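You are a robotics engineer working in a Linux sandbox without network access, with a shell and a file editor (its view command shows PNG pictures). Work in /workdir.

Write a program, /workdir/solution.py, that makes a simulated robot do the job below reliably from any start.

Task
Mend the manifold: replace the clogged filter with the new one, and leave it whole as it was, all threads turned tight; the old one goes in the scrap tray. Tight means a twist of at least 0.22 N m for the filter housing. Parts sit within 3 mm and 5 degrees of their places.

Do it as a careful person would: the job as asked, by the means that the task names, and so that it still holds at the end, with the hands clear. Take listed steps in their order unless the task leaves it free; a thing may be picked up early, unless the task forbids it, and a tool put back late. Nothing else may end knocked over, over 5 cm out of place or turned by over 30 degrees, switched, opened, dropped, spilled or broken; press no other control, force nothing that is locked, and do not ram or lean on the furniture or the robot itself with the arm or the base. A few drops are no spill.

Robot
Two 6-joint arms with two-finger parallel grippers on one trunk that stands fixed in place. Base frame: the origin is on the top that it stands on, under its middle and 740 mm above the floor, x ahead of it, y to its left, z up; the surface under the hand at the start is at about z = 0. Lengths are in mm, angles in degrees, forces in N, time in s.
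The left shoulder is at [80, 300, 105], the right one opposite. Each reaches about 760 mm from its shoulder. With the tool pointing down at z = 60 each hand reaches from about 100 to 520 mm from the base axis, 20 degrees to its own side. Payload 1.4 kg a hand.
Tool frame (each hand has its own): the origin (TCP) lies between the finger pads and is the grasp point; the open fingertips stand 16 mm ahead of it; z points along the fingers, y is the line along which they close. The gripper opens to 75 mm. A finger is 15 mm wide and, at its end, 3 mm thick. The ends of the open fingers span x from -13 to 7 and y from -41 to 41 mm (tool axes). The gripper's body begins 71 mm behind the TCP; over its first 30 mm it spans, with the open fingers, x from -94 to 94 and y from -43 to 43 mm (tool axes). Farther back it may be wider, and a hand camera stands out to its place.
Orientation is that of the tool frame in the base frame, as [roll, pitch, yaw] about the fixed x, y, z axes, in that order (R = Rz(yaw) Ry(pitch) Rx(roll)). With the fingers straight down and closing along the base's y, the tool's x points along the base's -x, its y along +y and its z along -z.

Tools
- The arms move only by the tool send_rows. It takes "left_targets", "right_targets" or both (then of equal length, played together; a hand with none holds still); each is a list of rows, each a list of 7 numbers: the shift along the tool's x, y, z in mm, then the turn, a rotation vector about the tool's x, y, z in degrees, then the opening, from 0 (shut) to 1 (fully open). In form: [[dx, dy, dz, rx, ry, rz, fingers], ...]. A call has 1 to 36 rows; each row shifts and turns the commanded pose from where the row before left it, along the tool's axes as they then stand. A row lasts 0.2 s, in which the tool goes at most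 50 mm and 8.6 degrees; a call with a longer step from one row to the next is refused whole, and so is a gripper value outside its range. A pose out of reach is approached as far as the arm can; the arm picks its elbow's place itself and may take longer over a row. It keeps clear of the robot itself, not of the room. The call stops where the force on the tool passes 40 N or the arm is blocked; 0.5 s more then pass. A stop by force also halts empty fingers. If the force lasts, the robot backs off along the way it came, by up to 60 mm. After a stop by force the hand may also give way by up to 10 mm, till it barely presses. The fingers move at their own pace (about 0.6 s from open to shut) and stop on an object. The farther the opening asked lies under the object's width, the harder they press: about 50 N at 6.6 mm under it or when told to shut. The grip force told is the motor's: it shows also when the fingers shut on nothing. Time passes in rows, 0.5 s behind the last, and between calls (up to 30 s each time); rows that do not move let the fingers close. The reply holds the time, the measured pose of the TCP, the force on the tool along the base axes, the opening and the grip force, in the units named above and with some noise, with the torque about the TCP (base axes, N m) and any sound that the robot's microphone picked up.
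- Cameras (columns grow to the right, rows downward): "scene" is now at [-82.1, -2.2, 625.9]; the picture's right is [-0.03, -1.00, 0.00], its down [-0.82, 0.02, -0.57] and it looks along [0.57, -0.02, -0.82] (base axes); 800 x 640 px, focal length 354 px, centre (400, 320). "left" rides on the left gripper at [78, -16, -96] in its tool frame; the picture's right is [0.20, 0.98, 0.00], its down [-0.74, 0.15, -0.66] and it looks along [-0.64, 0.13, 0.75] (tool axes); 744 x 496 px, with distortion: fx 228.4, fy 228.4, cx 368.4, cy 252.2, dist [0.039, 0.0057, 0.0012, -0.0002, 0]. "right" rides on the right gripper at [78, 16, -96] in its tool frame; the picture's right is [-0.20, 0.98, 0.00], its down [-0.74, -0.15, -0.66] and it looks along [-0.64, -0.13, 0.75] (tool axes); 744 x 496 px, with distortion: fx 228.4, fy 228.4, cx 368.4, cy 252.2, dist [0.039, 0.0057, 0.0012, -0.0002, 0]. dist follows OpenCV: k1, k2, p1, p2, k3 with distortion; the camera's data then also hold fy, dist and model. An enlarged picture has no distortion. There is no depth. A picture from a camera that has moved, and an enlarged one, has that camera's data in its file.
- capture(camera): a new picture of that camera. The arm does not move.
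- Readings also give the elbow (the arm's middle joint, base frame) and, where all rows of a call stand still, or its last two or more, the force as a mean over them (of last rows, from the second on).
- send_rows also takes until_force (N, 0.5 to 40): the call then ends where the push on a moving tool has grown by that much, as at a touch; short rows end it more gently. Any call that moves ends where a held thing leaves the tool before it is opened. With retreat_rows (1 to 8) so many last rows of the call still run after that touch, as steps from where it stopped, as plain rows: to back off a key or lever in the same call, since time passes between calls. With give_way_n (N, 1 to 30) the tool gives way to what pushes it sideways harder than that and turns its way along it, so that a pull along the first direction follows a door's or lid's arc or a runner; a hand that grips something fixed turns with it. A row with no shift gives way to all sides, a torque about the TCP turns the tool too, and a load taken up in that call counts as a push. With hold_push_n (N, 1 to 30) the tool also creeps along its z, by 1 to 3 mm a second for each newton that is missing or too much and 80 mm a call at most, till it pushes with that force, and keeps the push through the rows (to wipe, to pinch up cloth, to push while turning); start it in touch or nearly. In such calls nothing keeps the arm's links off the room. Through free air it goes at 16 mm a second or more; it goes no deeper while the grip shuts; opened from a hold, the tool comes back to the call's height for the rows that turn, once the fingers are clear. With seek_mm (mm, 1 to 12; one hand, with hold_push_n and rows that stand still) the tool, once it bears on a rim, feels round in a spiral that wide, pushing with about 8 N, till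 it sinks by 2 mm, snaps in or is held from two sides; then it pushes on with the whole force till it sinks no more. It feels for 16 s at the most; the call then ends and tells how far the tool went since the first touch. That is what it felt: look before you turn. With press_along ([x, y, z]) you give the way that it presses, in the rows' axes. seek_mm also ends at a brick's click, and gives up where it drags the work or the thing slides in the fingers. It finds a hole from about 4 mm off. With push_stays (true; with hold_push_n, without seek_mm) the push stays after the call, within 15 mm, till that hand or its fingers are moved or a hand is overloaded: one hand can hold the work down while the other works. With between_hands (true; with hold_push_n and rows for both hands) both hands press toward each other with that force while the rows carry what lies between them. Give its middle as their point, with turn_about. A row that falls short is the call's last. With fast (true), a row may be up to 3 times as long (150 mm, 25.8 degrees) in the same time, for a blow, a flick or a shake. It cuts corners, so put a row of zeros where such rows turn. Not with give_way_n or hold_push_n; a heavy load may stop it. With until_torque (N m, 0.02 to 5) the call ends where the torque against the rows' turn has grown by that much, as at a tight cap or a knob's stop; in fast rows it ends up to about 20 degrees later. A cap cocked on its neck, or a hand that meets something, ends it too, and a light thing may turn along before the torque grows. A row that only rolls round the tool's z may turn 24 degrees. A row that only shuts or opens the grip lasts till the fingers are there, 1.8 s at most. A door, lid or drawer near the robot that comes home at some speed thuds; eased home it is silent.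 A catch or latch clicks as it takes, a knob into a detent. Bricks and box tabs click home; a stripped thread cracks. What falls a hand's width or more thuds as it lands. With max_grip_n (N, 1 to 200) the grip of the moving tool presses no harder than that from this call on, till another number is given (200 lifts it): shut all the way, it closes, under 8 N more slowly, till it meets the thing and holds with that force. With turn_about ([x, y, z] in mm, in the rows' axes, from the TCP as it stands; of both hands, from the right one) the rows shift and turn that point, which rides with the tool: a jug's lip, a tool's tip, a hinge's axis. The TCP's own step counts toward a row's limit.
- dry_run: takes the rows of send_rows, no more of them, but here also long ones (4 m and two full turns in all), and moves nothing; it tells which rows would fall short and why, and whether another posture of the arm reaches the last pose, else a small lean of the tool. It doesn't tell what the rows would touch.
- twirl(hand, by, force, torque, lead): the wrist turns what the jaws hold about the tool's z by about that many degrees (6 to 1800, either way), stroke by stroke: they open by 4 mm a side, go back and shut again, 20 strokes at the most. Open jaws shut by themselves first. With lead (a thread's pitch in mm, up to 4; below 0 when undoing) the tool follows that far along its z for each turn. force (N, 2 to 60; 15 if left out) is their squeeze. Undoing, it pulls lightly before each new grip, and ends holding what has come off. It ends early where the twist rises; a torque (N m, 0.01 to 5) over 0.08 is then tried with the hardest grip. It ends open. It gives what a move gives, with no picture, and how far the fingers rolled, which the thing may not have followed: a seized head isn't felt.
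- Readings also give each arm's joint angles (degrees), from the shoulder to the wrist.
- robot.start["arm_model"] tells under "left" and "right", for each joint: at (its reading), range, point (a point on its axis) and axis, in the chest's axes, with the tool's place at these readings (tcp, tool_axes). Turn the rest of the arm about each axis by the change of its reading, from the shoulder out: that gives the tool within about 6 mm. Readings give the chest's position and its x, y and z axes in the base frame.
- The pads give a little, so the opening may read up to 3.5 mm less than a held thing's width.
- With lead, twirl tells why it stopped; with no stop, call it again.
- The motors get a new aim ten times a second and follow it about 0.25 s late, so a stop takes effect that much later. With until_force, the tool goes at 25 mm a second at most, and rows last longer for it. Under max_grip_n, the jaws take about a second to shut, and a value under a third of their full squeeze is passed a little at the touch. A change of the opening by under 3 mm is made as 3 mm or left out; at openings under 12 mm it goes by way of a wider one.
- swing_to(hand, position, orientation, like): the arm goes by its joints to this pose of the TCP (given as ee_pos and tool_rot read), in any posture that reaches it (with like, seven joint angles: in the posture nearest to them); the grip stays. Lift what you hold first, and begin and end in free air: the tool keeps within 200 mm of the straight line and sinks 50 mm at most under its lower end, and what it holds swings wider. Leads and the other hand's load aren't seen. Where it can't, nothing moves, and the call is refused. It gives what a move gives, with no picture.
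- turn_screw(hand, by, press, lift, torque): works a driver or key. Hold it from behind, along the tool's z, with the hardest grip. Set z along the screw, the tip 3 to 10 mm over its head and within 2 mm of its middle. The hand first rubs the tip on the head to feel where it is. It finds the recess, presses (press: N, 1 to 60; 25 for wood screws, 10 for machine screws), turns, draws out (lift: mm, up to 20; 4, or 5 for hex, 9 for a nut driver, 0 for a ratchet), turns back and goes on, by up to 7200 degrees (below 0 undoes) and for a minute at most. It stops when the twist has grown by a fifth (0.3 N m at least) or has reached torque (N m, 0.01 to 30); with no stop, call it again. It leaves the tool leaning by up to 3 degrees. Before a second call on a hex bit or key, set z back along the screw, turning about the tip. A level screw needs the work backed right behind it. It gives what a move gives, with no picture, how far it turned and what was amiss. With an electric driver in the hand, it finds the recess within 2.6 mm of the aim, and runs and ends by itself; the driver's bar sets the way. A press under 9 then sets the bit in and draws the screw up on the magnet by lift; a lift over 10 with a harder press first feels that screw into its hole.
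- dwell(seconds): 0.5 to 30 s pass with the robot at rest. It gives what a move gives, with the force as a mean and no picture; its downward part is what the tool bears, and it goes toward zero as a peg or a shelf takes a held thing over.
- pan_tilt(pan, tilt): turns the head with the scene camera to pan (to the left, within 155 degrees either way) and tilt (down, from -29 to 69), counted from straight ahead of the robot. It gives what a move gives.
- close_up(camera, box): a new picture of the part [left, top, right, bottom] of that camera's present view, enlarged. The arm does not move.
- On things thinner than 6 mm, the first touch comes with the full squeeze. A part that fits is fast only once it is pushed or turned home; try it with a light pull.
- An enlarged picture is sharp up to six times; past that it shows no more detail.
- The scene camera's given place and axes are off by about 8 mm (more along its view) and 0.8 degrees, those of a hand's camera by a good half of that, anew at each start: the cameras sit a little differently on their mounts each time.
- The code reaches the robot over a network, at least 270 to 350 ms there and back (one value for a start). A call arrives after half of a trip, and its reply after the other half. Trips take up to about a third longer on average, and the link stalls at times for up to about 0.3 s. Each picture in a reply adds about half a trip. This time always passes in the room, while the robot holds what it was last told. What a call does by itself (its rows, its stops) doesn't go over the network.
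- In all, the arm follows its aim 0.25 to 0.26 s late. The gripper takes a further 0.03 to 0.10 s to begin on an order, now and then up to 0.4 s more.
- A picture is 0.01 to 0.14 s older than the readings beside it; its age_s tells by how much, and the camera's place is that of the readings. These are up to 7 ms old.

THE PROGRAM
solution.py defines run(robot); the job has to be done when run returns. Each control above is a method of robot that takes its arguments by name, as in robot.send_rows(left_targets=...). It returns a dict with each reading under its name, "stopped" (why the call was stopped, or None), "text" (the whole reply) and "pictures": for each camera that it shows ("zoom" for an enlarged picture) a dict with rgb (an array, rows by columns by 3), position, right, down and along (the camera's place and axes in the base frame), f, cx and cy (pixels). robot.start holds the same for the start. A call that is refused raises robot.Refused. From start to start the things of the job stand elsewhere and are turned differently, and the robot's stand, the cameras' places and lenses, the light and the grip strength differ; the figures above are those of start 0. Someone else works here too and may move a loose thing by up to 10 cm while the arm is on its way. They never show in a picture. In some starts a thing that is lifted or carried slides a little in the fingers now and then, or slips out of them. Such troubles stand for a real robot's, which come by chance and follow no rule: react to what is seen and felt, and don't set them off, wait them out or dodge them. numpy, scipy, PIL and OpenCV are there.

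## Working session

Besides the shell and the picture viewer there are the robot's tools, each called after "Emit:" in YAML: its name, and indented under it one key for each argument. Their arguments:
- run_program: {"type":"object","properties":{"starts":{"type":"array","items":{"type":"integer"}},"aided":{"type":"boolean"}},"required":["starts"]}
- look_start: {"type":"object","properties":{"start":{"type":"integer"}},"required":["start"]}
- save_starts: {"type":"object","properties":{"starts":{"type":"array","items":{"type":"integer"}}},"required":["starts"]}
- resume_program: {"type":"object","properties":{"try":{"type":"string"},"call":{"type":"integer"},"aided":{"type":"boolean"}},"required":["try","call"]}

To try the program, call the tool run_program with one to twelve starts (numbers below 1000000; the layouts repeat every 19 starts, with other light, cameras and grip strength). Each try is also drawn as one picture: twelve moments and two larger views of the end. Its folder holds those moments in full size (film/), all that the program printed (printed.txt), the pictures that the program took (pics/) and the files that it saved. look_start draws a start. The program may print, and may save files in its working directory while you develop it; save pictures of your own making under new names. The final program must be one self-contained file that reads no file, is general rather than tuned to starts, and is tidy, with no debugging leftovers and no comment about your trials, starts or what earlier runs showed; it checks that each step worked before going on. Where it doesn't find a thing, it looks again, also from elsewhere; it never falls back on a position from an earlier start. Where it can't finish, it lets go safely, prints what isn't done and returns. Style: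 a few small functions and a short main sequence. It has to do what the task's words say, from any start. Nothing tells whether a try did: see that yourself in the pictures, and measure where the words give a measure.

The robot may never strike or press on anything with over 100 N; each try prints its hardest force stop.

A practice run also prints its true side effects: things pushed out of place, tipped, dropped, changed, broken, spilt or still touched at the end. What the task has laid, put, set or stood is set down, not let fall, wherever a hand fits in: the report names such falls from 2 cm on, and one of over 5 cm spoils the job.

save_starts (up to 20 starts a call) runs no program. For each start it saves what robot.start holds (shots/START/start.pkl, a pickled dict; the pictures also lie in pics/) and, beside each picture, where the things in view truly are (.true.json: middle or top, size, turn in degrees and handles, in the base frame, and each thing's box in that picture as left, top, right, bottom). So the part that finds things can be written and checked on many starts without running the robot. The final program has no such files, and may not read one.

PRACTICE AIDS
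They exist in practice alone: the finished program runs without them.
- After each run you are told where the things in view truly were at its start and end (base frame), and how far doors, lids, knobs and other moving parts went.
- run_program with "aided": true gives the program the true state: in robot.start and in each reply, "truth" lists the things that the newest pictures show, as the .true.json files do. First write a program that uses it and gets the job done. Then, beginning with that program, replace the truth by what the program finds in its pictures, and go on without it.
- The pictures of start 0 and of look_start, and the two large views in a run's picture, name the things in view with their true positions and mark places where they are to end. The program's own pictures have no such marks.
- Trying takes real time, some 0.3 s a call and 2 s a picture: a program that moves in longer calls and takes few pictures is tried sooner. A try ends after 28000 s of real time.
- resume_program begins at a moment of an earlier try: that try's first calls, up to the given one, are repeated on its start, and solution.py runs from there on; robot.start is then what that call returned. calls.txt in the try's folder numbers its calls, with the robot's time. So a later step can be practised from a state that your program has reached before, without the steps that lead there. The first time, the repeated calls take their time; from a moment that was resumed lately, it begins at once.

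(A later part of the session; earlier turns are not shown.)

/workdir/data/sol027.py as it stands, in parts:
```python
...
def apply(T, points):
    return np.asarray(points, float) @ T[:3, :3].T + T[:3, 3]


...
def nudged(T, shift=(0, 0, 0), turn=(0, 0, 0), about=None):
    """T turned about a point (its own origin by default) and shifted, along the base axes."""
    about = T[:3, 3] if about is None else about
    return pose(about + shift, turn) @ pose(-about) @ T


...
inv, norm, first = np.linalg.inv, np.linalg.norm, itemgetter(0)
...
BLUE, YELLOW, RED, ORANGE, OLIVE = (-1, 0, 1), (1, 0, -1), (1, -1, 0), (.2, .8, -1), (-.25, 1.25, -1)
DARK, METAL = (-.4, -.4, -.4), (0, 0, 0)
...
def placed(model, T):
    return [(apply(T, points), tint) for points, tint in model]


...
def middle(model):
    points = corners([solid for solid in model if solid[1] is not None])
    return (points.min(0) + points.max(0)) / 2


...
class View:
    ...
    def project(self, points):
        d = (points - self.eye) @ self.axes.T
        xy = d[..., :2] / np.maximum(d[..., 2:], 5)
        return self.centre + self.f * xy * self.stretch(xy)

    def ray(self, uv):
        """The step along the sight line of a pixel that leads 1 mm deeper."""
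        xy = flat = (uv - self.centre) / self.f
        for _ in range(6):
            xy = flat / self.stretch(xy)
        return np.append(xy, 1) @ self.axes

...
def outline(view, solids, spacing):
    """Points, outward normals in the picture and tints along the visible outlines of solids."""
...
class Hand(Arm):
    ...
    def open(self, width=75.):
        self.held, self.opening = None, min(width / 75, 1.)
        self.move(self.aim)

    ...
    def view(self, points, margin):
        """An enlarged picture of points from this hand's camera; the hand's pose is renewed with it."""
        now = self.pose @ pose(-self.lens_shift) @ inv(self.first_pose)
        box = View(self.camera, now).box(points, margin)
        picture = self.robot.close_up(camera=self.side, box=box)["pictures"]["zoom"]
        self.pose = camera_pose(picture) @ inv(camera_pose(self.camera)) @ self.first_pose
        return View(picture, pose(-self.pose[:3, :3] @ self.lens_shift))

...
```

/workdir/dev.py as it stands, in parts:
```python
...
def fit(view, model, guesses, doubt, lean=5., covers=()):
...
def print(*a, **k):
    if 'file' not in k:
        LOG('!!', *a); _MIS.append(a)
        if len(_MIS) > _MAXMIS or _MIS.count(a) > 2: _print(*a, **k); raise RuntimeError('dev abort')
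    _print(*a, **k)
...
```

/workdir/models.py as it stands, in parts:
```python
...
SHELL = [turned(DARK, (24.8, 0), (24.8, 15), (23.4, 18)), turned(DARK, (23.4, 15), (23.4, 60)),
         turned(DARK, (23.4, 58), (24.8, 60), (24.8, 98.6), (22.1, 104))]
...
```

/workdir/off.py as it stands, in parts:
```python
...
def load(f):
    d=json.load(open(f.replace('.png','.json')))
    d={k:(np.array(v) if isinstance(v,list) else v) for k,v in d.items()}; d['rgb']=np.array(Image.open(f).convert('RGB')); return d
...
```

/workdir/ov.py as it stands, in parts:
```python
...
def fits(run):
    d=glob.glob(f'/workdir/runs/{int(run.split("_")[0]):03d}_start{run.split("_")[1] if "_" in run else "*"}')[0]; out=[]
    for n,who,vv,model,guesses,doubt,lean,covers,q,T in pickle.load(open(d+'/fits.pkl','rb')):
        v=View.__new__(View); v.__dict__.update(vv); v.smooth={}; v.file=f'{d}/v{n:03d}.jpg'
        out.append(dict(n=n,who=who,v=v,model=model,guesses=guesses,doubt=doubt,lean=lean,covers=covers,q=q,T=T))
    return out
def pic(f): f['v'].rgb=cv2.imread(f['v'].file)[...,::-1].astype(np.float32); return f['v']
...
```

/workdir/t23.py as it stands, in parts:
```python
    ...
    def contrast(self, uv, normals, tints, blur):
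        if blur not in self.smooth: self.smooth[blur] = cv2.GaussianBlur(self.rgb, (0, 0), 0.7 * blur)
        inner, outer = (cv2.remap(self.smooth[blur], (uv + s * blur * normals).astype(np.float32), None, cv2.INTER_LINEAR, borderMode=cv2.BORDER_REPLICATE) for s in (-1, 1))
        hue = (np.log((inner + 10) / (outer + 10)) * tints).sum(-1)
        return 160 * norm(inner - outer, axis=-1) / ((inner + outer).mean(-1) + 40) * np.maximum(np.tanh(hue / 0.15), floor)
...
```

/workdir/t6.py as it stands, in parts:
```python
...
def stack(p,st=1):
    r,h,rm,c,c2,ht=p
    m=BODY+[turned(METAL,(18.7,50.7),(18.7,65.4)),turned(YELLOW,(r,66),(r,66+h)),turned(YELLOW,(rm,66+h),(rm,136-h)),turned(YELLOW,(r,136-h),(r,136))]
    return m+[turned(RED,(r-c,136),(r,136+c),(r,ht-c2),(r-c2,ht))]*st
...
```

```bash
cd /workdir && cat main.py dev.py sub.py lg.sh mis.sh t24.py t16.py ov2.py res.sh
```

```text
# ---------------------------------------------------------------- the job


def fetch(bench, part, goal):
    """Takes a part so that it can go to a goal: gives the hand and the part's pose there, or None if no grip fits."""
    found = plan(bench, part, goal)
    if found:
        hand, G, T = found
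        if not hand.held:
            take(bench, hand, part, G)
        return hand, T


def set_aside(bench, part):
    """Puts a part on a free place of the table: upright if the grip allows it, else lying or leaning."""
    for lean in (0, 90, 65, 115, 25):
        found = fetch(bench, part, lambda hand: (bench.free_spot(part, hand), {lean, -lean}, 50, bench.solids(part)))
        if found:
            return set_down(bench, *found)
    raise Stuck(f"the {part.name} cannot be taken from where it is")


def scrap(bench, part):
    floor = bench.tray.pose[:3, 3] + 4 * UP
    for lean in (60, 45, 30):
        found = fetch(bench, part, lambda hand: (floor, (lean, -lean), 70, bench.solids(part, bench.tray)))
        if found:
            return set_down(bench, *found, into=bench.tray)
    set_aside(bench, part)


def put_on(bench, part):
    manifold, rise = bench.manifold, part.stops[0] - part.seat
    solids = bench.solids(part, manifold) + placed(BODY, manifold.pose)
    found = fetch(bench, part, lambda hand: (manifold.seat(part)[:3, 3], (0,), rise + 15, solids))
    if not found:
        return set_aside(bench, part)
    hand, T = found
    bench.go_over(hand, hand.highest(nudged(T @ inv(hand.grip), hand.offset + rise * UP), 25))
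    M, _ = sight(bench, hand, nudged(manifold.pose, hand.offset), 35)
    M = insert(bench, hand, M, pose(turn=rotvec(inv(manifold.pose) @ T)))
    hand.open(part.width + 30)
    check_seat(bench, hand, part, M)


def tighten(bench, housing):
    housing.pose = bench.manifold.seat(housing)
    score, hand, G = max((way for hand in bench.hands for way in grips(bench, hand, housing)), key=first)
    if not score:
        raise Stuck("the housing is out of reach")
    planned, G = G, close_in(bench, hand, housing, G)
    screw_on(hand, housing, G)
    hand.open()
    check_seat(bench, hand, housing, G @ inv(planned) @ bench.manifold.pose)


def next_step(bench):
    """What is to be done next and with which part, or None."""
    stack, whole = bench.manifold.stack, [bench.new, bench.stopper, bench.housing]
    for hand in bench.hands:
        if hand.held:
            return scrap if hand.held is bench.old else set_aside, hand.held
    if stack and (bench.old in stack[:-1] or stack[-1].askew):
        return set_aside, stack[-1]
    if not bench.scrapped:
        return scrap, bench.old
    if stack != whole:
        return put_on, whole[len(stack)]
    return None if bench.housing.tight else (tighten, bench.housing)


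def mend(bench):
    for _ in range(25):
        part = bench.unsure
        try:
            bench.survey()
            todo = next_step(bench)
            if not todo:
                return
            step, part = todo
            step(bench, part)
        except (Mishap, bench.robot.Refused) as why:
            print(f"Looking again: {why}.")
            bench.unsure = part
    raise Stuck("too much went wrong")


def give_up(bench, why):
    """Sets down what the hands hold, takes them away, and tells what is left to do."""
    trouble, stack = (Stuck, Mishap, bench.robot.Refused), bench.manifold.stack
    for hand in bench.hands:
        with suppress(*trouble):
            if hand.held and hand.held not in stack:
                set_aside(bench, hand.held)
        with suppress(*trouble):
            if hand.held and hand.lower(300):
                hand.open()
    with suppress(*trouble):
        bench.clear_hands()
    left = ["scrapping the old filter"] * (not bench.scrapped)
    left += [f"putting on the {part.name}" for part in (bench.new, bench.stopper, bench.housing)
             if part not in stack or bench.old in stack]
    print(f"Stopped, as {why}. Not done: {', '.join(left + ['tightening the housing'])}.")


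def run(robot):
    bench = Bench(robot)
    try:
        bench.get_ready()
        mend(bench)
        print("The manifold is mended.")
    except (Stuck, Mishap, robot.Refused) as why:
        give_up(bench, why)


# ================================================================ development wrapper (not in the final file)
import pickle as _pk, traceback as _tb, inspect as _in, time as _tm
np.set_printoptions(precision=1, suppress=True, linewidth=220)
_F = open('log.txt', 'w'); _N = [0, 0.]; _TR = {}; _FITS = []; _RESUME = None; _LAST = ['']
def LOG(*a): print(f'[{_N[0]:3d} {_N[1]:5.1f}]', *a, file=_F, flush=True)
def _who():
    f, out = _in.currentframe(), []
    while f:
        n = f.f_code.co_name
        if f.f_code.co_filename == LOG.__code__.co_filename and not n.startswith(('_', '<')) and n not in ('run', 'mend', 'finish', 'follow', 'move', 'call', 'fit', 'fetch', 'rise'): out.append(n)
        f = f.f_back
    return '/'.join(out[::-1][-3:])
class _Robot:
    def __init__(s, r): s.r, s.start, s.Refused = r, _RESUME['start'] if _RESUME else r.start, r.Refused
    def __getattr__(s, name):
        def call(**kw):
            _N[0] += 1
            r = getattr(s.r, name)(**kw); _N[1] = r.get('time', _N[1])
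            if 'truth' in r and r['pictures']:
                _TR.update({x['name']: x for x in r['truth']})
                t = ' '.join(f"{k.split()[0][:3]}{k.split()[1][:3]}{[int(c) for c in x['centre']]}y{x['yaw']:.0f}t{x.get('tilt', 0)}" for k, x in _TR.items() if 'centre' in x and 'yaw' in x and 'laser' not in k and 'leaf' not in k and 'board' not in k).replace(', ', ',').split()
                if set(t) - set(_LAST): LOG('   T', *[x for x in t if x not in _LAST]); _LAST[:] = t
            return r
        return call
_finish = Hand.finish
def _fin(s, r):
    s.read(r); known = ('left_', 'right_', 'time', 'chest', 'head', 'right joints', 'left joints'); aim = s.aim
    extra = [l for l in r['text'].split('\n') if l and not l.startswith(known)]
    LOG(_who(), s.side[0], s.pose[:3, 3], 'e', (s.pose - aim)[:3, 3], rotvec(s.pose @ inv(aim)), 'F', np.array(r[s.side + '_force']), 'M', str((np.array(r[s.side + '_moment']) * 100).astype(int)), 'w', s.width, r[s.side + '_finger_force'], extra or '')
    return _finish(s, r)
Hand.finish = _fin
_fit = fit; _D = [0]
def fit(view, model, guesses, doubt, lean=5., covers=()):
    _D[0] += 1
    try: q, T = _fit(view, model, guesses, doubt, lean, covers)
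    finally: _D[0] -= 1
    if _D[0] == 0:
        c = middle(model); c = np.array([0, 0, 130.]) if len(model) > 9 else c
        name = {1: 'tray', 2: 'stopper', 3: 'housing', 4: 'fing', 5: 'filter'}.get(len(model), 'mani')
        LOG('   fit', _who(), name, f'q={q:.2f} d={doubt}', apply(T, c), 'moved', apply(T, c) - apply(guesses[0], c), 'axis', T[:3, 2] * 57.3)
        if not _FITS or _FITS[-1][0] != _N[0]: cv2.imwrite(f'v{_N[0]:03d}.jpg', view.rgb.astype(np.uint8)[..., ::-1].copy(), [cv2.IMWRITE_JPEG_QUALITY, 96])
        _FITS.append((_N[0], _who(), {k: v for k, v in vars(view).items() if k not in ('rgb', 'smooth')}, model, guesses, doubt, lean, list(covers), q, T))
    return q, T
_seated = seated
def seated(part, P, *a): ok = _seated(part, P, *a); LOG('   seated', part.name, ok, P[:3, 3] - part.seat * UP, P[:2, 2] * 57.3); return ok
_plan = plan
def plan(bench, part, goal):
    t = _tm.process_time(); r = _plan(bench, part, goal)
    d = lambda h, G: f'{G[:3, 3]} z{G[:3, 2] * 57.3} x{G[:3, 0] * 57.3} m{h.margin(G):.0f}'
    LOG('   plan', part.name, f'{_tm.process_time() - t:.1f}s', r and (r[0].side, r[1] is not None and d(r[0], r[1]), r[1] is not None and d(r[0], r[2] @ inv(squared(inv(r[1]) @ part.pose)))))
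    return r
_THINGS = ('housing', 'stopper', 'old', 'new', 'manifold', 'tray')
_survey = Bench.survey
def _sv(b):
    nm = lambda x: next((k for k in _THINGS if getattr(b, k) is x), None)
    st = {k: v for k, v in b.robot.start.items() if k not in ('truth', 'pictures', 'text')}
    st['pictures'] = {c: {**p, 'rgb': np.zeros(p['rgb'].shape, np.uint8)} for c, p in b.robot.start['pictures'].items() if c != 'scene'}
    import zlib
    S = dict(start=st, n=_N[0], unsure=nm(b.unsure), scrapped=b.scrapped, stack=[nm(p) for p in b.manifold.stack], held=[nm(h.held) for h in b.hands],
             things={k: {a: v for a, v in vars(getattr(b, k)).items() if a in ('pose', 'askew', 'slack', 'tight') or (a == 'seat' and k == 'housing')} for k in _THINGS},
             hands=[{a: getattr(h, a) for a in ('aim', 'pose', 'opening', 'grip', 'lens_shift', 'lens_quality', 'offset', 'width', 'snags', 'overreached')} for h in b.hands])
    open(f'state{_N[0]:03d}.z', 'wb').write(zlib.compress(_pk.dumps(S))); LOG('== survey', S['stack'], 'unsure', S['unsure'], 'held', S['held'])
    _survey(b)
Bench.survey = _sv
_ready = Bench.get_ready
def _rd(b):
    S = _RESUME
    if not S: return _ready(b)
    g = lambda k: k and getattr(b, k)
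    for k, d in S['things'].items(): vars(g(k)).update(d)
    for h, d, k in zip(b.hands, S['hands'], S['held']): vars(h).update(d); h.held = g(k)
    b.manifold.carry([g(k) for k in S['stack']]); b.unsure, b.scrapped = g(S['unsure']), S['scrapped']; _N[0] = S['n']
Bench.get_ready = _rd
_print = print; _MIS = []; _MAXMIS = 5
def print(*a, **k):
    if 'file' not in k:
        LOG('!!', *a); _MIS.append(a)
        if len(_MIS) > _MAXMIS or _MIS.count(a) > 2: _print(*a, **k); raise RuntimeError('dev abort')
    _print(*a, **k)
_run = run
def run(robot):
    try: _run(_Robot(robot))
    except Exception as e: LOG(_tb.format_exc()); print('EXC', repr(e), 'at call', _N)
    finally: _pk.dump(_FITS, open('fits.pkl', 'wb'))
def sub(f,a,b):
    s=open(f).read(); assert s.count(a)==1,(f,s.count(a),a); open(f,'w').write(s.replace(a,b))
def between(f,a,b,new):
    s=open(f).read(); i=s.index(a); j=s.index(b,i); open(f,'w').write(s[:i]+new+s[j:])
#!/bin/bash
# lg.sh RUN START from to  : compact log
f=$(ls -d /workdir/runs/$(printf %03d $1)_start$2)/log.txt
awk -v a=${3:-0} -v b=${4:-99999} '{ if (match($0,/^\[ *[0-9]+/)) {n=substr($0,2,RLENGTH-1)+0} if (n>=a && n<=b) print }' $f | sed -E 's/  +/ /g; s/\[ /[/g; s/ \]/]/g' | cut -c1-${W:-200}
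#!/bin/bash
# mis.sh RUN START [count] [context]: the lines before each mishap
W=${W:-330} ./lg.sh $1 $2 | grep -v -E "\] T |fit survey" | grep -B${4:-2} -m${3:-3} '!!' | sed -E 's/ w [0-9.]+ [0-9.]+ / /'
from ov import *
import time
F=fits('27_0'); P=[f for f in F if f['n'] in (351,361,395,405)]
N=sorted([f for f in F if 345<f['n']<414 and f not in P and len(f['model'])==2],key=lambda f:-f['q'])[:6]
def slide2(view, model, T, doubt, covers, sharp=1, sat=15, floor=-1):
    about = apply(T, middle(model))
    depth, uv = view.depth(about), view.project(about)
    scale = view.f / depth
    spots, normals, tints = outline(view, placed(model, T) + covers, max(2, 3.5 * scale))
    line = np.linspace(-doubt, doubt, 31) * scale
    shifts = np.stack(np.meshgrid(line, line), -1).reshape(-1, 2)
    step=line[1]-line[0]; blur=max(1,round(step/4)) if sharp==0 else sharp
    at=view.project(spots) + shifts[:, None]
    strength = np.max([view.contrast(at+o*normals, normals, tints, blur) for o in np.arange(-step*.6,step*.61,1.5*blur)],0)
    scores = np.tanh(strength / sat).sum(1) / (len(spots) + 5) * (1 - 0.15 * (norm(shifts, axis=1) / line[-1]) ** 2)
    return scores.max(), nudged(T, depth * (view.ray(uv + shifts[scores.argmax()]) - view.ray(uv)))
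H=Housing()
for sharp,sat,ys in ((1,15,20),(1,15,10),(1,25,10),(2,15,10)):
    for f in P[:3]:
        t0=time.time(); v=pic(f); spot=apply(f['guesses'][0],52*UP)*[1,1,0]
        G=[H.rest_at(spot,pose(turn=y*UP)@pose(turn=(0,90,0))) for y in range(0,360,ys)]
        tries=[slide2(v,SHELL,T,42,[],sharp,sat) for T in G]; tries.sort(key=first,reverse=True)
        R=[refine(v,SHELL,T,4,10,[]) for _,T in tries[:5]]
        print(sharp,sat,ys,f['n'],' '.join(f'{s:.2f}>{q:.2f}({apply(T,52*UP)[1]:.0f},{heading(T[:3,2]):.0f})' for (s,_),(q,T) in zip(tries,R)),round(time.time()-t0,1))
# re-run stored fits with the present vision code; compare with the old scores
from ov import *
import sys
R=[]
for run in sys.argv[1:]:
    F=fits(run); seen=set()
    for f in F:
        m=f['model']
        name={1:'tray' if len(m[0][0])==24 else 'stem',2:'sto' if m[0][1]!=DARK else 'hou',5:'new' if m[0][1]==BLUE else 'old'}.get(len(m),'mani')
        who=f['who'].split('/')[-2:][0]
        key=(name,who,tuple((f['T'][:3,3]/6).round()),round(f['q']*20))
        if key in seen or 'calib' in f['who']: continue
        seen.add(key); v=pic(f)
        if name!='tray': m=[(p,ORANGE if t==RED else t) for p,t in m]
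        q,T=refine(v,m,f['T'],3,f['lean'],f['covers'])
        R.append((run,f['n'],name,who,f['q'],q)); v.rgb=None; v.smooth={}
pickle.dump(R,open('tmp/q.pkl','wb'))
for name in ('mani','hou','sto','stem','new','old','tray'):
    for who in sorted({r[3] for r in R if r[2]==name}):
        X=np.array([r[4:] for r in R if r[2]==name and r[3]==who]); pos=X[:,0]>.44
        s=lambda x:' '.join(f'{v:.2f}' for v in np.percentile(x,[0,10,50])) if len(x) else '-'
        t=lambda x:' '.join(f'{v:.2f}' for v in np.percentile(x,[50,90,100])) if len(x) else '-'
        print(f'{name:5}{who:11} pos {pos.sum():3} old {s(X[pos,0])} new {s(X[pos,1])} | neg {(~pos).sum():3} old {t(X[~pos,0])} new {t(X[~pos,1])}')
# ov2.py cols scale RUN:call ...
from ov import *
ims=[]; C={}
for a in sys.argv[3:]:
    run,n=a.split(':'); n=int(n); F=C.setdefault(run,fits(run)); im=None; txt=a
    fs=[f for f in F if f['n']==n]
    for f in fs:
        im=draw(pic(f),placed(f['model'],f['T'])+f['covers'],im,sp=9); txt+=f" {f['q']:.2f}"
    im=cv2.resize(im,(744,744*im.shape[0]//im.shape[1]))[:595].copy(); cv2.putText(im,txt,(5,38),0,1.3,(255,255,0),3); ims.append(im)
sheet(ims,int(sys.argv[1]),s=float(sys.argv[2]))
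#!/bin/bash
# res.sh RUN START CALL [extra.py]: dev build that resumes from a saved survey state
cd /workdir; f=runs/$(printf %03d $1)_start$2/state$(printf %03d $3).z
python3 -c "
import base64;print('import base64, zlib; _RESUME = _pk.loads(zlib.decompress(base64.b64decode(%r)))' % base64.b64encode(open('$f','rb').read()))" > tmp/res.py
[ -n "$4" ] && cat $4 >> tmp/res.py
./build.sh dev tmp/res.py
```

```bash
cd /workdir && cat ov.py off.py t18.py sum18.sh; ls runs | tail -20; nproc; free -g | head -2; df -h /workdir | tail -1
```

```text
# usage: ov.py RUN cols scale call...   overlays of the fits made on those calls' pictures
import sys
from off import *
def fits(run):
    d=glob.glob(f'/workdir/runs/{int(run.split("_")[0]):03d}_start{run.split("_")[1] if "_" in run else "*"}')[0]; out=[]
    for n,who,vv,model,guesses,doubt,lean,covers,q,T in pickle.load(open(d+'/fits.pkl','rb')):
        v=View.__new__(View); v.__dict__.update(vv); v.smooth={}; v.file=f'{d}/v{n:03d}.jpg'
        out.append(dict(n=n,who=who,v=v,model=model,guesses=guesses,doubt=doubt,lean=lean,covers=covers,q=q,T=T))
    return out
def pic(f): f['v'].rgb=cv2.imread(f['v'].file)[...,::-1].astype(np.float32); return f['v']
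if __name__=='__main__':
    F=fits(sys.argv[1]); ims=[]
    for n in [int(a) for a in sys.argv[4:]] or sorted({f['n'] for f in F}):
        im=None; txt=f'{n}'
        for f in F:
            if f['n']==n: im=draw(pic(f),placed(f['model'],f['T'])+f['covers'],im,sp=7); txt+=f" {f['who'].split('/')[-2:][0]} {f['q']:.2f}"
        if im is not None: im=cv2.resize(im,(744,744*im.shape[0]//im.shape[1]))[:520].copy(); cv2.putText(im,txt,(5,28),0,.9,(255,255,0),2); ims.append(im)
    sheet(ims,int(sys.argv[2]),s=float(sys.argv[3]))
# offline helpers
import pickle,json,glob,os
for f in ('head','geom','shapes','models','vision','things','arm','hand','bench','job'):
    if os.path.exists(f'/workdir/{f}.py'): exec(open(f'/workdir/{f}.py').read())
np.set_printoptions(precision=2,suppress=True,linewidth=200)
from PIL import Image
def load(f):
    d=json.load(open(f.replace('.png','.json')))
    d={k:(np.array(v) if isinstance(v,list) else v) for k,v in d.items()}; d['rgb']=np.array(Image.open(f).convert('RGB')); return d
def draw(view,solids,img=None,col=(0,255,0),k=1,sp=5):
    img=cv2.resize(view.rgb.astype(np.uint8),None,fx=k,fy=k,interpolation=cv2.INTER_CUBIC) if img is None else img
    s,n,t=outline(view,solids,sp)
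    for u in view.project(s): cv2.circle(img,tuple(int(round(c*16)) for c in (u+.5)*k-.5),12,col,-1,cv2.LINE_AA,4)
    return img
def sheet(ims,c,name='/workdir/tmp/a.jpg',s=1):
    ims=[cv2.resize(i,None,fx=s,fy=s,interpolation=cv2.INTER_AREA) for i in ims]
    w=max(i.shape[1] for i in ims);h=max(i.shape[0] for i in ims)
    W=np.zeros((h*((len(ims)+c-1)//c),w*c,3),np.uint8)
    for k,i in enumerate(ims): W[(k//c)*h:(k//c)*h+i.shape[0],(k%c)*w:(k%c)*w+i.shape[1]]=i
    Image.fromarray(W).save(name,quality=90)
def toolpose(p,R):
    T=np.eye(4);T[:3,:3]=R;T[:3,3]=p;return T
def tilt(T): return np.degrees(np.arccos(np.clip(T[2,2],-1,1)))
def tune(make,p0,sig,items,rounds=5,reach=4,lean=5):
    """fit shape parameters; items = [view, T, covers, kwargs]"""
    p=np.array(p0,float)
    for rd in range(rounds):
        Js=[];rs=[]
        for it in items:
            v=it[0]; q,it[1]=fit(v,make(p,**it[3]),[it[1]],doubt=4,lean=lean,covers=it[2]); T=it[1]
            sol=placed(make(p,**it[3]),T)
            sp,n,t=outline(v,sol+list(it[2]),4)
            tg,off,w=edges(v,sp,n,t,reach); w=w/np.sqrt(1+(off/1.5)**2)
            # which solid a spot belongs to, through support functions
            def sup(sol): 
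                return np.stack([(v.project(P)@n.T).max(0) for P,_ in sol],1)
            S0=sup(sol); own=np.abs(S0-(v.project(sp)*n).sum(1)[:,None]).argmin(1); ix=np.arange(len(sp))
            J=[]
            for i in range(len(p)):
                d=p.copy(); d[i]+=.2
                s2=placed(make(d,**it[3]),T)
                col=np.zeros(len(sp))
                for j,((P0,_),(P1,_)) in enumerate(zip(sol,s2)):
                    mk=own==j
                    if not mk.any() or np.allclose(P0,P1): continue
                    U0,U1=v.project(P0),v.project(P1); h=U0@n[mk].T; near=h>h.max(0)-.05
                    D=np.linalg.norm(P0[:,None]-sp[mk][None],axis=2); W=near/(D+1e-3); W/=W.sum(0)
                    col[mk]=(W*((U1-U0)@n[mk].T)).sum(0)/.2
                J.append(col)
            Jp=np.stack([((v.project(apply(nudged(np.eye(4),e[:3],e[3:],T[:3,3]),sp))-v.project(sp))*n).sum(1)/.1 for e in np.eye(6)*.1],1)*w[:,None]
            J=np.array(J).T*w[:,None]; r=off*w
            Q=np.linalg.solve(Jp.T@Jp+np.diag([1e-2]*3+[4/lean**2]*3),Jp.T)
            Js.append(J-Jp@(Q@J)); rs.append(r-Jp@(Q@r))
        J=np.vstack(Js);r=np.concatenate(rs); L=np.diag(3/np.array(sig,float))**2
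        p+=np.linalg.solve(J.T@J+L,J.T@r-L@(p-p0))
        print(rd,p,'rms',r.std().round(3))
    return p
# offline planning chain with true poses
from off import *
import sys,time
exec(open('main.py').read())
class R: pass
def fmt(h,G): return f'{G[:3,3].round()} az{heading(G[:3,2])-heading(G[:3,3]-h.base):.0f} t{180-tilt(G):.0f} m{h.margin(G):.0f}'.replace('. ',' ').replace('  ',' ')
def travel(s,T,level):
    start,end=(s.highest(P,level-P[2,3]) for P in (s.aim,T))
    line=s.route(start,end,level); hub=len(line)!=len(s.sweep(start,end))
    m=min(s.margin(P) for P in line); low=min(P[2,3] for P in [start]+line)-level
    if hub or m<1.5 or low<-20: print(f'      travel {s.side[0]} hub={hub} margin {m:.0f} low {low:.0f} level {level:.0f} rows {len(line)}')
    s.aim=s.pose=T
Hand.travel=travel
def take(b,h,part,G):
    over=corners(placed(part.model,part.pose))[:,2].max()+48-G[2,3]
    b.go_over(h,h.highest(G,over)); mounted=part in b.manifold.stack
    print('   take',part.name,h.side[0],fmt(h,G), 'short %.0f'%(G[2,3]+over-h.aim[2,3]))
    h.grip=squared(inv(G)@part.pose); h.held=part; b.manifold.lose(part); h.aim=h.pose=nudged(G,(part.stops[0]-part.seat if mounted else 35)*UP)
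def set_down(b,h,T,into=None):
    G=T@inv(h.grip); b.go_over(h,h.highest(G,80 if into else 50)); print('   down',h.held.name,T[:3,3].round(),'lean %.0f'%tilt(T),fmt(h,G))
    h.held.pose=T; b.scrapped|=bool(into); h.held=None; h.aim=h.pose=nudged(G,45*UP)
def sight(b,h,M,d): return M,None
def insert(b,h,M,spin):
    h.aim=h.pose=M@pose(h.held.seat*UP)@spin@inv(h.grip); print('   on  ',h.held.name,fmt(h,h.aim)); return M
def check_seat(b,h,part,M): b.manifold.carry(b.manifold.stack+[part])
Hand.open=lambda s,w=75: setattr(s,'held',None)
for n in map(int,sys.argv[1:]):
    t0=time.time()
    r=R(); r.start=pickle.load(open(f'shots/{n}/start.pkl','rb')); b=Bench(r); b.scene=View(r.start['pictures']['scene'])
    t=json.load(open(glob.glob(f'shots/{n}/pics/*scene*.true.json')[0])); t={x['name']:x for x in (t if isinstance(t,list) else t['things'])}
    P=lambda k:pose((*t[k]['centre'][:2],0),t[k]['yaw']*UP)
    b.manifold.pose=P('sprayer manifold')@pose(turn=(0,0,0)); b.tray.pose=P('scrap tray'); c=np.array(t['new filter']['centre'],float)
    if c[2]>20: b.new.pose=pose(c-35*UP)
    else: b.new.pose=b.new.rest_at(c*[1,1,0],pose(turn=(t['new filter']['yaw']+90)*UP)@pose(turn=(0,90,0)))
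    print('layout',n,b.manifold.pose[:2,3])
    for h in b.hands: h.aim=h.pose=h.home
    for _ in range(10):
        for h in b.hands: b.go_over(h,h.home)
        step,part=next_step(b)
        if part is b.housing: part.screw(THREAD)
        if step is tighten:
            part.pose=b.manifold.seat(part); sc,h,G=max((w for h in b.hands for w in grips(b,h,part)),key=first); print('   tighten',h.side[0],fmt(h,G),round(sc)); break
        step(b,part)
    print('   time %.0f'%(time.time()-t0))
cat tmp/o1.txt tmp/o2.txt | grep -E "^layout|down (hou|sto|new)|take new|Error|Stuck|low -[6-9]" | sed -E 's/ short 0//; s/lean 0 \[[^]]*\]//; s/ +/ /g; s/\. / /g; s/\.\]/]/g' | awk '/^layout/{printf "\n%s",$0;next}{printf " |%s",$0}' | sed -E 's/travel (.) hub=True margin/H/g; s/ level [0-9]+ rows [0-9]+//g; s/ t30//g; s/filter //g; s/down //g; s/ 0\]/]/g' | cut -c1-400
023_start13
024_start0
024_start14
024_start17
024_start5
024_start7
024_start8
025_start5
026_start0
026_start14
026_start17
026_start5
026_start7
026_start8
027_start0
027_start14
027_start17
027_start4
027_start7
027_start8
2
               total        used        free      shared  buff/cache   available
Mem:               3           0           3           0           0           3
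/dev/vda        252G  5.8G   76G   8% /
```

```bash
cd /workdir && W=220 ./lg.sh 27 0 335 420 | cut -c1-200 | head -90
```

```text
[335 529.3] take/close_in/reach r [159.1 20.9 83.7] e [-0.6 3.2 -1.] [0.3 -0.3 -0.3] F [-0.4 1.7 -0.3] M [-1 0 -6] w 74.6 0.0 
[336 530.4] take/close_in/reach r [160.1 19.1 83.1] e [0.6 3.4 0.7] [0.6 -0.3 -0.2] F [0.3 2. 1.9] M [2 -1 -1] w 74.6 0.1 
[337 531.4] take/close_in/reach r [158.8 17.2 81.7] e [0.6 1.8 1.] [0.4 -0.2 -0.1] F [-0.1 -0.4 -0.9] M [0 0 -3] w 74.6 0.1 
[338 532.5] take/close_in/reach r [158.1 17.3 81.5] e [-0.1 0.3 1.1] [0.2 -0. 0.2] F [0.4 -0.2 -0.2] M [1 1 1] w 74.6 0.0 
[339 533.5] take/close_in/reach r [158.8 18. 82.] e [-0.2 -0.6 1.7] [0.2 0.1 0.2] F [0.7 -0.8 -0.1] M [3 -4 -1] w 74.6 0.0 
[340 535.3] put_on/take/shut_on r [158.6 18.1 82.] e [-0.4 -0.5 1.7] [0.2 0.2 0.2] F [-0.1 0.2 1.3] M [-5 -7 -1] w 48.0 49.5 
[341 536.8] put_on/take/reach r [157. 13.2 101.8] e [-2.2 -6.1 -12.9] [-2. 1.1 0.4] F [0.1 0.2 -2.9] M [4 -1 2] w 48.0 50.4 
[342 538.0] put_on/take/reach r [159.4 18.4 115.4] e [-1.7 -6.5 -13.8] [-2.5 1. 0.2] F [-1.7 -1.8 -3.9] M [7 4 -1] w 48.0 49.9 
[343 538.0] T filhou[172,6,85]y-35t0
[343 538.0] fit take/see_held/see sto/hou q=0.77 d=5 [160. 22.5 96.2] moved [0.8 0.5 0.2] axis [2.2 -3.2 57.2]
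[344 540.4] put_on/go_over/travel r [161.8 23.9 221.7] e [0.7 -1. -33.5] [0.5 -0.2 0.1] F [0.3 -0.5 -0.1] M [4 -3 3] w 0.0 37.3 ['stopped in row 5 (right hand): the held thing left the tool; the comma
[344 540.4] !! Looking again: the housing slipped out of the fingers.
[344 540.4] == survey ['new', 'stopper'] unsure housing held [None, None]
[345 541.6] survey/clear_hands/open r [162. 23.9 222.] e [0.2 0. 0.3] [0.1 0. 0.1] F [0.8 -0.1 -0.6] M [0 4 1] w 26.0 0.0 
[346 546.6] clear_hands/go_over/travel r [265.1 -442.2 222.3] e [4.5 -1.6 2.4] [-0.3 -0.4 0.4] F [1. -1.5 2.5] M [-2 -9 4] w 26.0 0.1 
[347 546.6] T filhou[140,109,25]y162t90 scrtra[282,194,15]y-61t0 clofil[279,200,17]y150t90
[348 546.6] fit survey/find mani q=0.68 d=42 [276.3 -92. 123.4] moved [3.1 -1.1 -5.6] axis [-0.5 -0.1 57.3]
[348 546.6] fit survey sto/hou q=0.22 d=12 [267.5 -77.8 111.7] moved [-5.7 13.1 2.7] axis [0.9 0.7 57.3]
[349 546.6] fit survey/find sto/hou q=0.11 d=42 [211.5 -20.9 78.7] moved [29.4 -29.8 26.7] axis [1.7 1.6 57.3]
[350 546.6] fit survey/find sto/hou q=0.21 d=42 [383.1 -617.5 23.4] moved [7.1 -33.5 -28.6] axis [16.7 -54.3 -7.2]
[351 546.6] fit survey/find sto/hou q=0.24 d=42 [144.7 136.1 28.8] moved [-7.3 -7.9 -23.2] axis [-15.4 -55.2 -0.1]
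[352 546.6] fit survey/find sto/hou q=0.30 d=42 [267.8 554.6 36.9] moved [15.8 22.6 -15.1] axis [24.7 51.7 -1.5]
[353 546.6] fit survey/find sto/hou q=0.27 d=42 [359.1 523.8 30.7] moved [7.1 -12.2 -21.3] axis [-57.2 -2.8 3.]
[354 546.6] fit survey/find sto/hou q=0.22 d=42 [-4.2 519.9 31.4] moved [3.8 -28.1 -20.6] axis [57.3 -0.5 1.7]
[355 546.6] fit survey/find sto/hou q=0.18 d=42 [31.2 -39. 38.5] moved [-16.8 -15. -13.5] axis [7.9 4.1 56.6]
[356 559.5] views/go_over/travel l [302.5 258.7 204.1] e [1.3 1.4 -0.9] [0.2 -0.2 -0.5] F [-0.7 1.3 -1.1] M [-6 -4 -4] w 57.0 0.0 
[358 559.5] fit survey/find sto/hou q=0.10 d=42 [219.4 -10.1 78.4] moved [37.4 -19. 26.4] axis [-1.6 0.3 57.3]
[359 559.5] fit survey/find sto/hou q=0.22 d=42 [382.3 -608.3 32.8] moved [6.3 -24.3 -19.2] axis [29.8 -48.8 -4.3]
[360 559.5] fit survey/find sto/hou q=0.34 d=42 [241.8 515.7 36.4] moved [9.8 -20.3 -15.6] axis [54.4 -12.9 12.7]
[361 559.5] fit survey/find sto/hou q=0.21 d=42 [148.8 138.6 19.2] moved [-7.2 -9.4 -32.8] axis [-15.2 -55.2 -0.6]
[362 559.5] fit survey/find sto/hou q=0.29 d=42 [383.8 439.2 70.6] moved [-4.2 -4.8 18.6] axis [11.4 4.9 55.9]
[363 559.5] fit survey/find sto/hou q=0.23 d=42 [29.8 535.2 13.2] moved [-26.2 -8.8 -38.8] axis [-57.2 -2.4 2.5]
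[364 559.5] fit survey/find sto/hou q=0.16 d=42 [33.3 -38.5 43.] moved [-14.7 -14.5 -9.] axis [2.4 3.7 57.1]
[366 559.5] fit survey/find sto/hou q=0.00 d=42 [182.1 8.9 52.] moved [0. 0. 0.] axis [-0. 0. 57.3]
[367 559.5] fit survey/find sto/hou q=0.44 d=42 [313.3 544.3 8.5] moved [-10.7 8.3 -43.5] axis [-57.1 -0.1 5.]
[368 559.5] fit survey/find sto/hou q=0.35 d=42 [549.4 498. 36.6] moved [9.4 -18. -15.4] axis [-56.9 -2. 6.8]
[369 559.5] fit survey/find sto/hou q=0.30 d=42 [645.5 532.3 32.2] moved [29.5 16.3 -19.8] axis [53.9 16.1 10.8]
[370 559.5] fit survey/find sto/hou q=0.31 d=42 [614.7 620.5 35.7] moved [-1.3 -15.5 -16.3] axis [-57.1 4.7 0.8]
[371 559.5] fit survey/find sto/hou q=0.28 d=42 [397.2 506.6 40.1] moved [-14.8 -21.4 -11.9] axis [-57. 5.6 -0.8]
[372 559.5] fit survey/find sto/hou q=0.28 d=42 [482.6 648.2 29.7] moved [2.6 12.2 -22.3] axis [-57.2 3.4 1.5]
[373 581.2] views/go_over/travel l [217.3 114.3 204.4] e [-0.1 2. -0.6] [-0. -0.1 -0.3] F [0.4 1.1 -1.2] M [2 -2 -5] w 57.0 0.2 
[375 581.2] fit survey/find sto/hou q=0.16 d=42 [205.5 -15.4 61.9] moved [23.4 -24.3 9.9] axis [-0.7 -13.2 55.8]
[376 581.2] fit survey/find sto/hou q=0.44 d=42 [600.6 162.5 -11.2] moved [-15.4 -13.5 -63.2] axis [42.8 38. 3.2]
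[377 581.2] fit survey/find sto/hou q=0.22 d=42 [382.1 -608.9 31.7] moved [6.1 -24.9 -20.3] axis [29.6 -48.9 -3.6]
[378 581.2] fit survey/find sto/hou q=0.26 d=42 [262. 516.9 35.2] moved [18. -19.1 -16.8] axis [56.4 -7.8 6.4]
[379 581.2] fit survey/find sto/hou q=0.17 d=42 [281.4 282.3 33.2] moved [-2.6 -45.7 -18.8] axis [-13.9 55.6 -2.1]
[380 581.2] fit survey/find sto/hou q=0.18 d=42 [30.6 -38.9 45.] moved [-13.4 -10.9 -7.] axis [2.4 3.4 57.2]
[381 581.2] fit survey/find sto/hou q=0.25 d=42 [357.8 521. 34.4] moved [9.8 -15. -17.6] axis [-57.3 0.4 -0.8]
[383 581.2] fit survey/find sto/hou q=0.11 d=42 [219.9 32.3 59.1] moved [37.8 23.4 7.1] axis [0.7 0.9 57.3]
[384 581.2] fit survey/find sto/hou q=0.31 d=42 [569. -31.8 12.8] moved [-47. 0.2 -39.2] axis [-46.4 32. -10.4]
[385 581.2] fit survey/find sto/hou q=0.27 d=42 [355.8 -236.4 29.] moved [-12.2 19.6 -23.] axis [3.4 -56.6 8.1]
[386 581.2] fit survey/find sto/hou q=0.29 d=42 [30.7 -556.3 13.4] moved [10.7 19.7 -38.6] axis [-21.6 53. 1.1]
[387 581.2] fit survey/find sto/hou q=0.31 d=42 [55.8 -460.3 48.7] moved [15.8 -0.3 -3.3] axis [-31.5 47.6 -5.1]
[388 581.2] fit survey/find sto/hou q=0.24 d=42 [456.8 -456.2 24.7] moved [0.8 3.8 -27.3] axis [-22.9 51.3 -11.]
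[389 581.2] fit survey/find sto/hou q=0.38 d=42 [306. -140. 20.9] moved [-30. 24. -31.1] axis [-25.5 51.2 -2.4]
[390 604.5] views/go_over/travel l [183. 510.7 204.2] e [0.6 -1.4 -0.8] [0.1 0.2 0.] F [0.2 -1.4 -1.7] M [2 3 7] w 57.0 0.1 
[392 604.5] fit survey/find sto/hou q=0.16 d=42 [206.7 -15.7 61.1] moved [24.6 -24.6 9.1] axis [-1.7 -12.7 55.9]
[393 604.5] fit survey/find sto/hou q=0.29 d=42 [354.9 518.1 37.9] moved [10.9 -21.9 -14.1] axis [-57.2 -1.9 2.]
[394 604.5] fit survey/find sto/hou q=0.20 d=42 [382.5 -609.1 27.8] moved [6.5 -25.1 -24.2] axis [-29.9 48.8 2.9]
[395 604.5] fit survey/find sto/hou q=0.22 d=42 [121.3 148. 42.3] moved [-34.7 0. -9.7] axis [-7.6 -4.7 -56.6]
[396 604.5] fit survey/find sto/hou q=0.17 d=42 [32.7 -38.4 43.5] moved [-15.3 -14.4 -8.5] axis [3.1 3.9 57.1]
[397 604.5] fit survey/find sto/hou q=0.22 d=42 [70.8 525.5 25.4] moved [-1.2 -10.5 -26.6] axis [57.1 3.5 -3.2]
[398 604.5] fit survey/find sto/hou q=0.24 d=42 [62.9 -633.8 42.7] moved [-17.1 -1.8 -9.3] axis [-1.2 -2.3 -57.2]
[400 604.5] fit survey/find sto/hou q=0.00 d=42 [182.1 8.9 52.] moved [0. 0. 0.] axis [-0. 0. 57.3]
[401 616.2] go_over/go_over/travel l [262.4 442.6 220.3] e [1.8 2.2 0.3] [0.1 0.1 0.] F [0.4 0.7 1.8] M [-3 4 -6] w 57.0 0.2 
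[402 618.5] views/go_over/travel r [301.7 -258.1 204.5] e [0.5 -0.5 -0.5] [0. -0.2 -0.5] F [-2.2 -1.1 -2.2] M [0 -4 5] w 26.0 0.0 
[404 618.5] fit survey/find sto/hou q=0.14 d=42 [215. -20.3 74.6] moved [32.9 -29.2 22.6] axis [0.2 0. 57.3]
[405 618.5] fit survey/find sto/hou q=0.22 d=42 [147.9 140.3 20.] moved [-8.1 -7.7 -32.] axis [16.6 54.4 -6.8]
[406 618.5] fit survey/find sto/hou q=0.30 d=42 [434.9 -458.9 32.9] moved [22.9 -10.9 -19.1] axis [-44.8 27.5 -22.8]
[407 618.5] fit survey/find sto/hou q=0.30 d=42 [270.2 552.9 34.7] moved [14.2 20.9 -17.3] axis [-24.9 -51.5 3.5]
[408 618.5] fit survey/find sto/hou q=0.26 d=42 [357.8 521.3 34.] moved [5.8 -14.7 -18.] axis [-57.3 -0. -0.3]
[409 618.5] fit survey/find sto/hou q=0.22 d=42 [0.1 527.5 22.3] moved [4.1 -20.5 -29.7] axis [57.2 2.6 -2.1]
[410 618.5] fit survey/find sto/hou q=0.16 d=42 [26.8 -38.7 62.] moved [-25.2 -18.7 10.] axis [3.6 3.3 57.1]
[412 618.5] fit survey/find sto/hou q=0.00 d=42 [182.1 8.9 52.] moved [0. 0. 0.] axis [-0. 0. 57.3]
[413 618.5] fit survey/find sto/hou q=0.73 d=42 [631.5 -107.3 -21.2] moved [15.5 8.7 -73.2] axis [51.2 10. 23.6]
[413 618.5] plan housing 0.1s None
[413 618.5] plan housing 0.2s None
[413 618.5] plan housing 0.8s ('right', '[549.4 -138.3 51.1] z[28.1 5.5 -49.6] x[-48.7 -9.5 -28.6] m40', '[340.1 34.6 24.8] z[3.8 -4.2 -57.] x[-38.2 42.4 -5.7] m21')
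[414 633.9] close_in/go_over/travel r [530.3 -132.6 226.3] e [-0.8 -3.7 29.2] [0.9 -4.4 -0.1] F [-6.3 -2.3 2.3] M [-14 5 -4] w 26.0 0.1 
[415 635.4] close_in/go_over/travel r [532.9 -131.5 172.4] e [1.8 -2.6 29.4] [0.4 -3.6 -0.2] F [2.3 0.8 7.2] M [-9 -9 4] w 26.0 0.2 
[416 636.8] take/close_in/open r [532.7 -123.1 167.7] e [1.6 5.8 24.7] [1.1 -3.5 0.7] F [-1.3 1. 3.3] M [-5 -4 -2] w 74.5 0.0 
[417 636.8] fit take/close_in/see sto/hou q=0.21 d=35 [516.6 -174.5 61.7] moved [1.8 -42.5 8.4] axis [51. 6.1 25.4]
[417 636.8] fit take/close_in/see sto/hou q=0.22 d=45 [525.2 -176.4 54.9] moved [10.4 -44.4 1.7] axis [50.3 4.5 27.1]
[417 636.8] !! Looking again: the housing is not where it was.
[417 636.8] == survey ['new', 'stopper'] unsure housing held [None, None]
[418 640.0] clear_hands/go_over/travel r [533.5 -127.4 208.8] e [2.5 1.5 11.2] [0.6 -2.2 0.3] F [-0.6 -0.2 -0.7] M [-2 -2 -2] w 74.5 0.0 
[419 644.3] clear_hands/go_over/travel r [261.5 -440. 220.2] e [0.9 0.6 0.2] [0.3 0.6 -0.] F [0.9 0.7 1.6] M [2 7 -3] w 74.5 0.1 
```

```bash
cd /workdir && cat > t25.py <<'EOF'
# compare slide variants on stored far fits
from ov import *
import sys,time
old_slide=slide; old_refine=refine
def mk(spread,sat,reach):
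    def slide2(view, model, T, doubt, covers):
        about = apply(T, middle(model))
        depth, uv = view.depth(about), view.project(about)
        scale = view.f / depth
        spots, normals, tints = outline(view, placed(model, T) + covers, max(2, 3.5 * scale))
        line, step = np.linspace(-doubt * scale, doubt * scale, 31, retstep=True)
        shifts = np.stack(np.meshgrid(line, line), -1).reshape(-1, 2)
        if len(spots) < 6: return 0, T
        at = view.project(spots) + shifts[:, None]
        k = min(int(step * spread / 1.5),3)
        blur = max(1, round(step*spread/max(k,1)/1.8))
        strength = np.max([view.contrast(at + o * normals, normals, tints, blur) for o in np.arange(-k, k + 1) * step * spread / max(k,1)], 0)
        scores = np.tanh(strength / sat).sum(1) / (len(spots) + 5) * (1 - 0.15 * (norm(shifts, axis=1) / line[-1]) ** 2)
        return scores.max(), nudged(T, depth * (view.ray(uv + shifts[scores.argmax()]) - view.ray(uv)))
    def refine2(view, model, guess, doubt, lean, covers): return old_refine(view, model, guess, min(doubt,reach), lean, covers)
    return slide2,refine2
V={'old':(old_slide,old_refine),'s6':mk(.6,15,5),'s6r8':mk(.6,15,8)}
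R=[]
for run in sys.argv[2:]:
    seen=set()
    for f in fits(run):
        if f['doubt']<30 or f['q']<.44 or len(f['guesses'])>1 and f['n']>100: continue
        m=f['model']; name={1:'tray',2:'sto' if m[0][1]!=DARK else 'hou',5:'new' if m[0][1]==BLUE else 'old'}.get(len(m),'mani')
        key=(name,f['who'],tuple((f['T'][:3,3]/15).round()))
        if key in seen: continue
        seen.add(key)
        if name=='hou': m=SHELL
        v=pic(f); out=[]
        for k,(slide,refine) in V.items():
            t0=time.time(); q,T=fit(v,m,f['guesses'],f['doubt'],f['lean'],f['covers']); c=middle(m)
            out.append((q,norm(apply(T,c)-apply(f['T'],c)),time.time()-t0))
        R.append((run,f['n'],name,f['who'].split('/')[-2],out)); v.rgb=None; v.smooth={}
pickle.dump(R,open(f'tmp/{sys.argv[1]}.pkl','wb'))
EOF
(timeout 570 python3 t25.py r1 27_7 27_14 27_8 26_5 & timeout 570 python3 t25.py r2 27_17 27_4 27_0 26_0; wait)
python3 - <<'EOF'
import pickle,numpy as np
R=sum((pickle.load(open(f'/workdir/tmp/{k}.pkl','rb')) for k in('r1','r2')),[])
for key in sorted({(r[2],r[3]) for r in R}):
    X=np.array([r[4] for r in R if (r[2],r[3])==key])
    print(key,len(X),' | '.join(f'q min {X[:,i,0].min():.2f} med {np.median(X[:,i,0]):.2f} far {(X[:,i,1]>8).sum()} t {X[:,i,2].mean():.1f}' for i in range(X.shape[1])))
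EOF
```

```text
('hou', 'close_in') 7 q min 0.69 med 0.84 far 0 t 0.7 | q min 0.69 med 0.84 far 0 t 0.6 | q min 0.69 med 0.84 far 0 t 0.7
('hou', 'survey') 12 q min 0.60 med 0.81 far 0 t 0.4 | q min 0.60 med 0.81 far 0 t 0.3 | q min 0.60 med 0.81 far 0 t 0.3
('mani', 'close_in') 21 q min 0.61 med 0.72 far 0 t 3.4 | q min 0.61 med 0.72 far 0 t 3.4 | q min 0.61 med 0.72 far 0 t 3.4
('mani', 'sight') 11 q min 0.66 med 0.74 far 0 t 1.5 | q min 0.66 med 0.74 far 0 t 1.4 | q min 0.66 med 0.74 far 0 t 1.6
('mani', 'survey') 11 q min 0.68 med 0.71 far 0 t 5.0 | q min 0.68 med 0.71 far 0 t 4.7 | q min 0.68 med 0.71 far 0 t 4.5
('new', 'close_in') 9 q min 0.73 med 0.95 far 0 t 0.6 | q min 0.73 med 0.95 far 0 t 0.5 | q min 0.73 med 0.95 far 0 t 0.5
('new', 'survey') 17 q min 0.84 med 0.96 far 0 t 0.6 | q min 0.84 med 0.96 far 0 t 0.5 | q min 0.84 med 0.96 far 0 t 0.5
('old', 'survey') 7 q min 0.48 med 0.59 far 3 t 0.4 | q min 0.48 med 0.59 far 3 t 0.3 | q min 0.48 med 0.59 far 3 t 0.3
('sto', 'close_in') 8 q min 0.73 med 0.79 far 0 t 0.5 | q min 0.73 med 0.79 far 0 t 0.5 | q min 0.73 med 0.79 far 0 t 0.4
('sto', 'survey') 9 q min 0.86 med 0.89 far 1 t 0.3 | q min 0.86 med 0.89 far 1 t 0.2 | q min 0.86 med 0.89 far 1 t 0.3
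('tray', 'set_down') 8 q min 0.86 med 0.91 far 0 t 0.7 | q min 0.86 med 0.91 far 0 t 0.6 | q min 0.86 med 0.91 far 0 t 0.6
('tray', 'survey') 11 q min 0.80 med 0.90 far 1 t 0.6 | q min 0.80 med 0.90 far 1 t 0.5 | q min 0.80 med 0.90 far 1 t 0.7
```

```bash
cd /workdir && sed -i 's/^import sys,time/import sys,time,off/; s/for k,(slide,refine) in V.items():/for k,(off.slide,off.refine) in V.items():/' t25.py
cat > sum25.py <<'EOF'
import pickle,numpy as np
R=sum((pickle.load(open(f'/workdir/tmp/{k}.pkl','rb')) for k in('r1','r2')),[])
for key in sorted({(r[2],r[3]) for r in R}):
    X=np.array([r[4] for r in R if (r[2],r[3])==key])
    print(key,len(X),' | '.join(f'q min {X[:,i,0].min():.2f} med {np.median(X[:,i,0]):.2f} far {(X[:,i,1]>8).sum()} t {X[:,i,2].mean():.1f}' for i in range(X.shape[1])))
EOF
(timeout 570 python3 t25.py r1 27_7 27_14 27_8 26_5 & timeout 570 python3 t25.py r2 27_17 27_4 27_0 26_0; wait); python3 sum25.py
```

```text
('hou', 'close_in') 7 q min 0.69 med 0.84 far 0 t 0.6 | q min 0.69 med 0.84 far 0 t 0.7 | q min 0.69 med 0.84 far 0 t 0.7
('hou', 'survey') 12 q min 0.60 med 0.81 far 0 t 0.4 | q min 0.60 med 0.81 far 0 t 0.4 | q min 0.60 med 0.81 far 0 t 0.4
('mani', 'close_in') 21 q min 0.61 med 0.72 far 0 t 3.5 | q min 0.61 med 0.72 far 0 t 3.9 | q min 0.61 med 0.72 far 0 t 3.5
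('mani', 'sight') 11 q min 0.66 med 0.74 far 0 t 1.5 | q min 0.66 med 0.74 far 0 t 1.6 | q min 0.66 med 0.75 far 0 t 1.6
('mani', 'survey') 11 q min 0.68 med 0.71 far 0 t 4.9 | q min 0.13 med 0.71 far 1 t 7.7 | q min 0.25 med 0.71 far 1 t 7.5
('new', 'close_in') 9 q min 0.73 med 0.95 far 0 t 0.6 | q min 0.73 med 0.95 far 0 t 0.6 | q min 0.73 med 0.95 far 0 t 0.6
('new', 'survey') 17 q min 0.84 med 0.96 far 0 t 0.5 | q min 0.84 med 0.96 far 0 t 0.8 | q min 0.84 med 0.96 far 0 t 0.7
('old', 'survey') 7 q min 0.48 med 0.59 far 3 t 0.5 | q min 0.51 med 0.60 far 4 t 0.5 | q min 0.51 med 0.59 far 2 t 0.5
('sto', 'close_in') 8 q min 0.73 med 0.79 far 0 t 0.5 | q min 0.73 med 0.79 far 0 t 0.5 | q min 0.73 med 0.79 far 0 t 0.5
('sto', 'survey') 9 q min 0.86 med 0.89 far 1 t 0.2 | q min 0.86 med 0.89 far 1 t 0.3 | q min 0.86 med 0.89 far 1 t 0.3
('tray', 'set_down') 8 q min 0.86 med 0.91 far 0 t 0.7 | q min 0.81 med 0.90 far 0 t 0.7 | q min 0.86 med 0.91 far 0 t 0.8
('tray', 'survey') 11 q min 0.80 med 0.90 far 1 t 0.6 | q min 0.70 med 0.90 far 4 t 1.2 | q min 0.80 med 0.89 far 3 t 1.4
```

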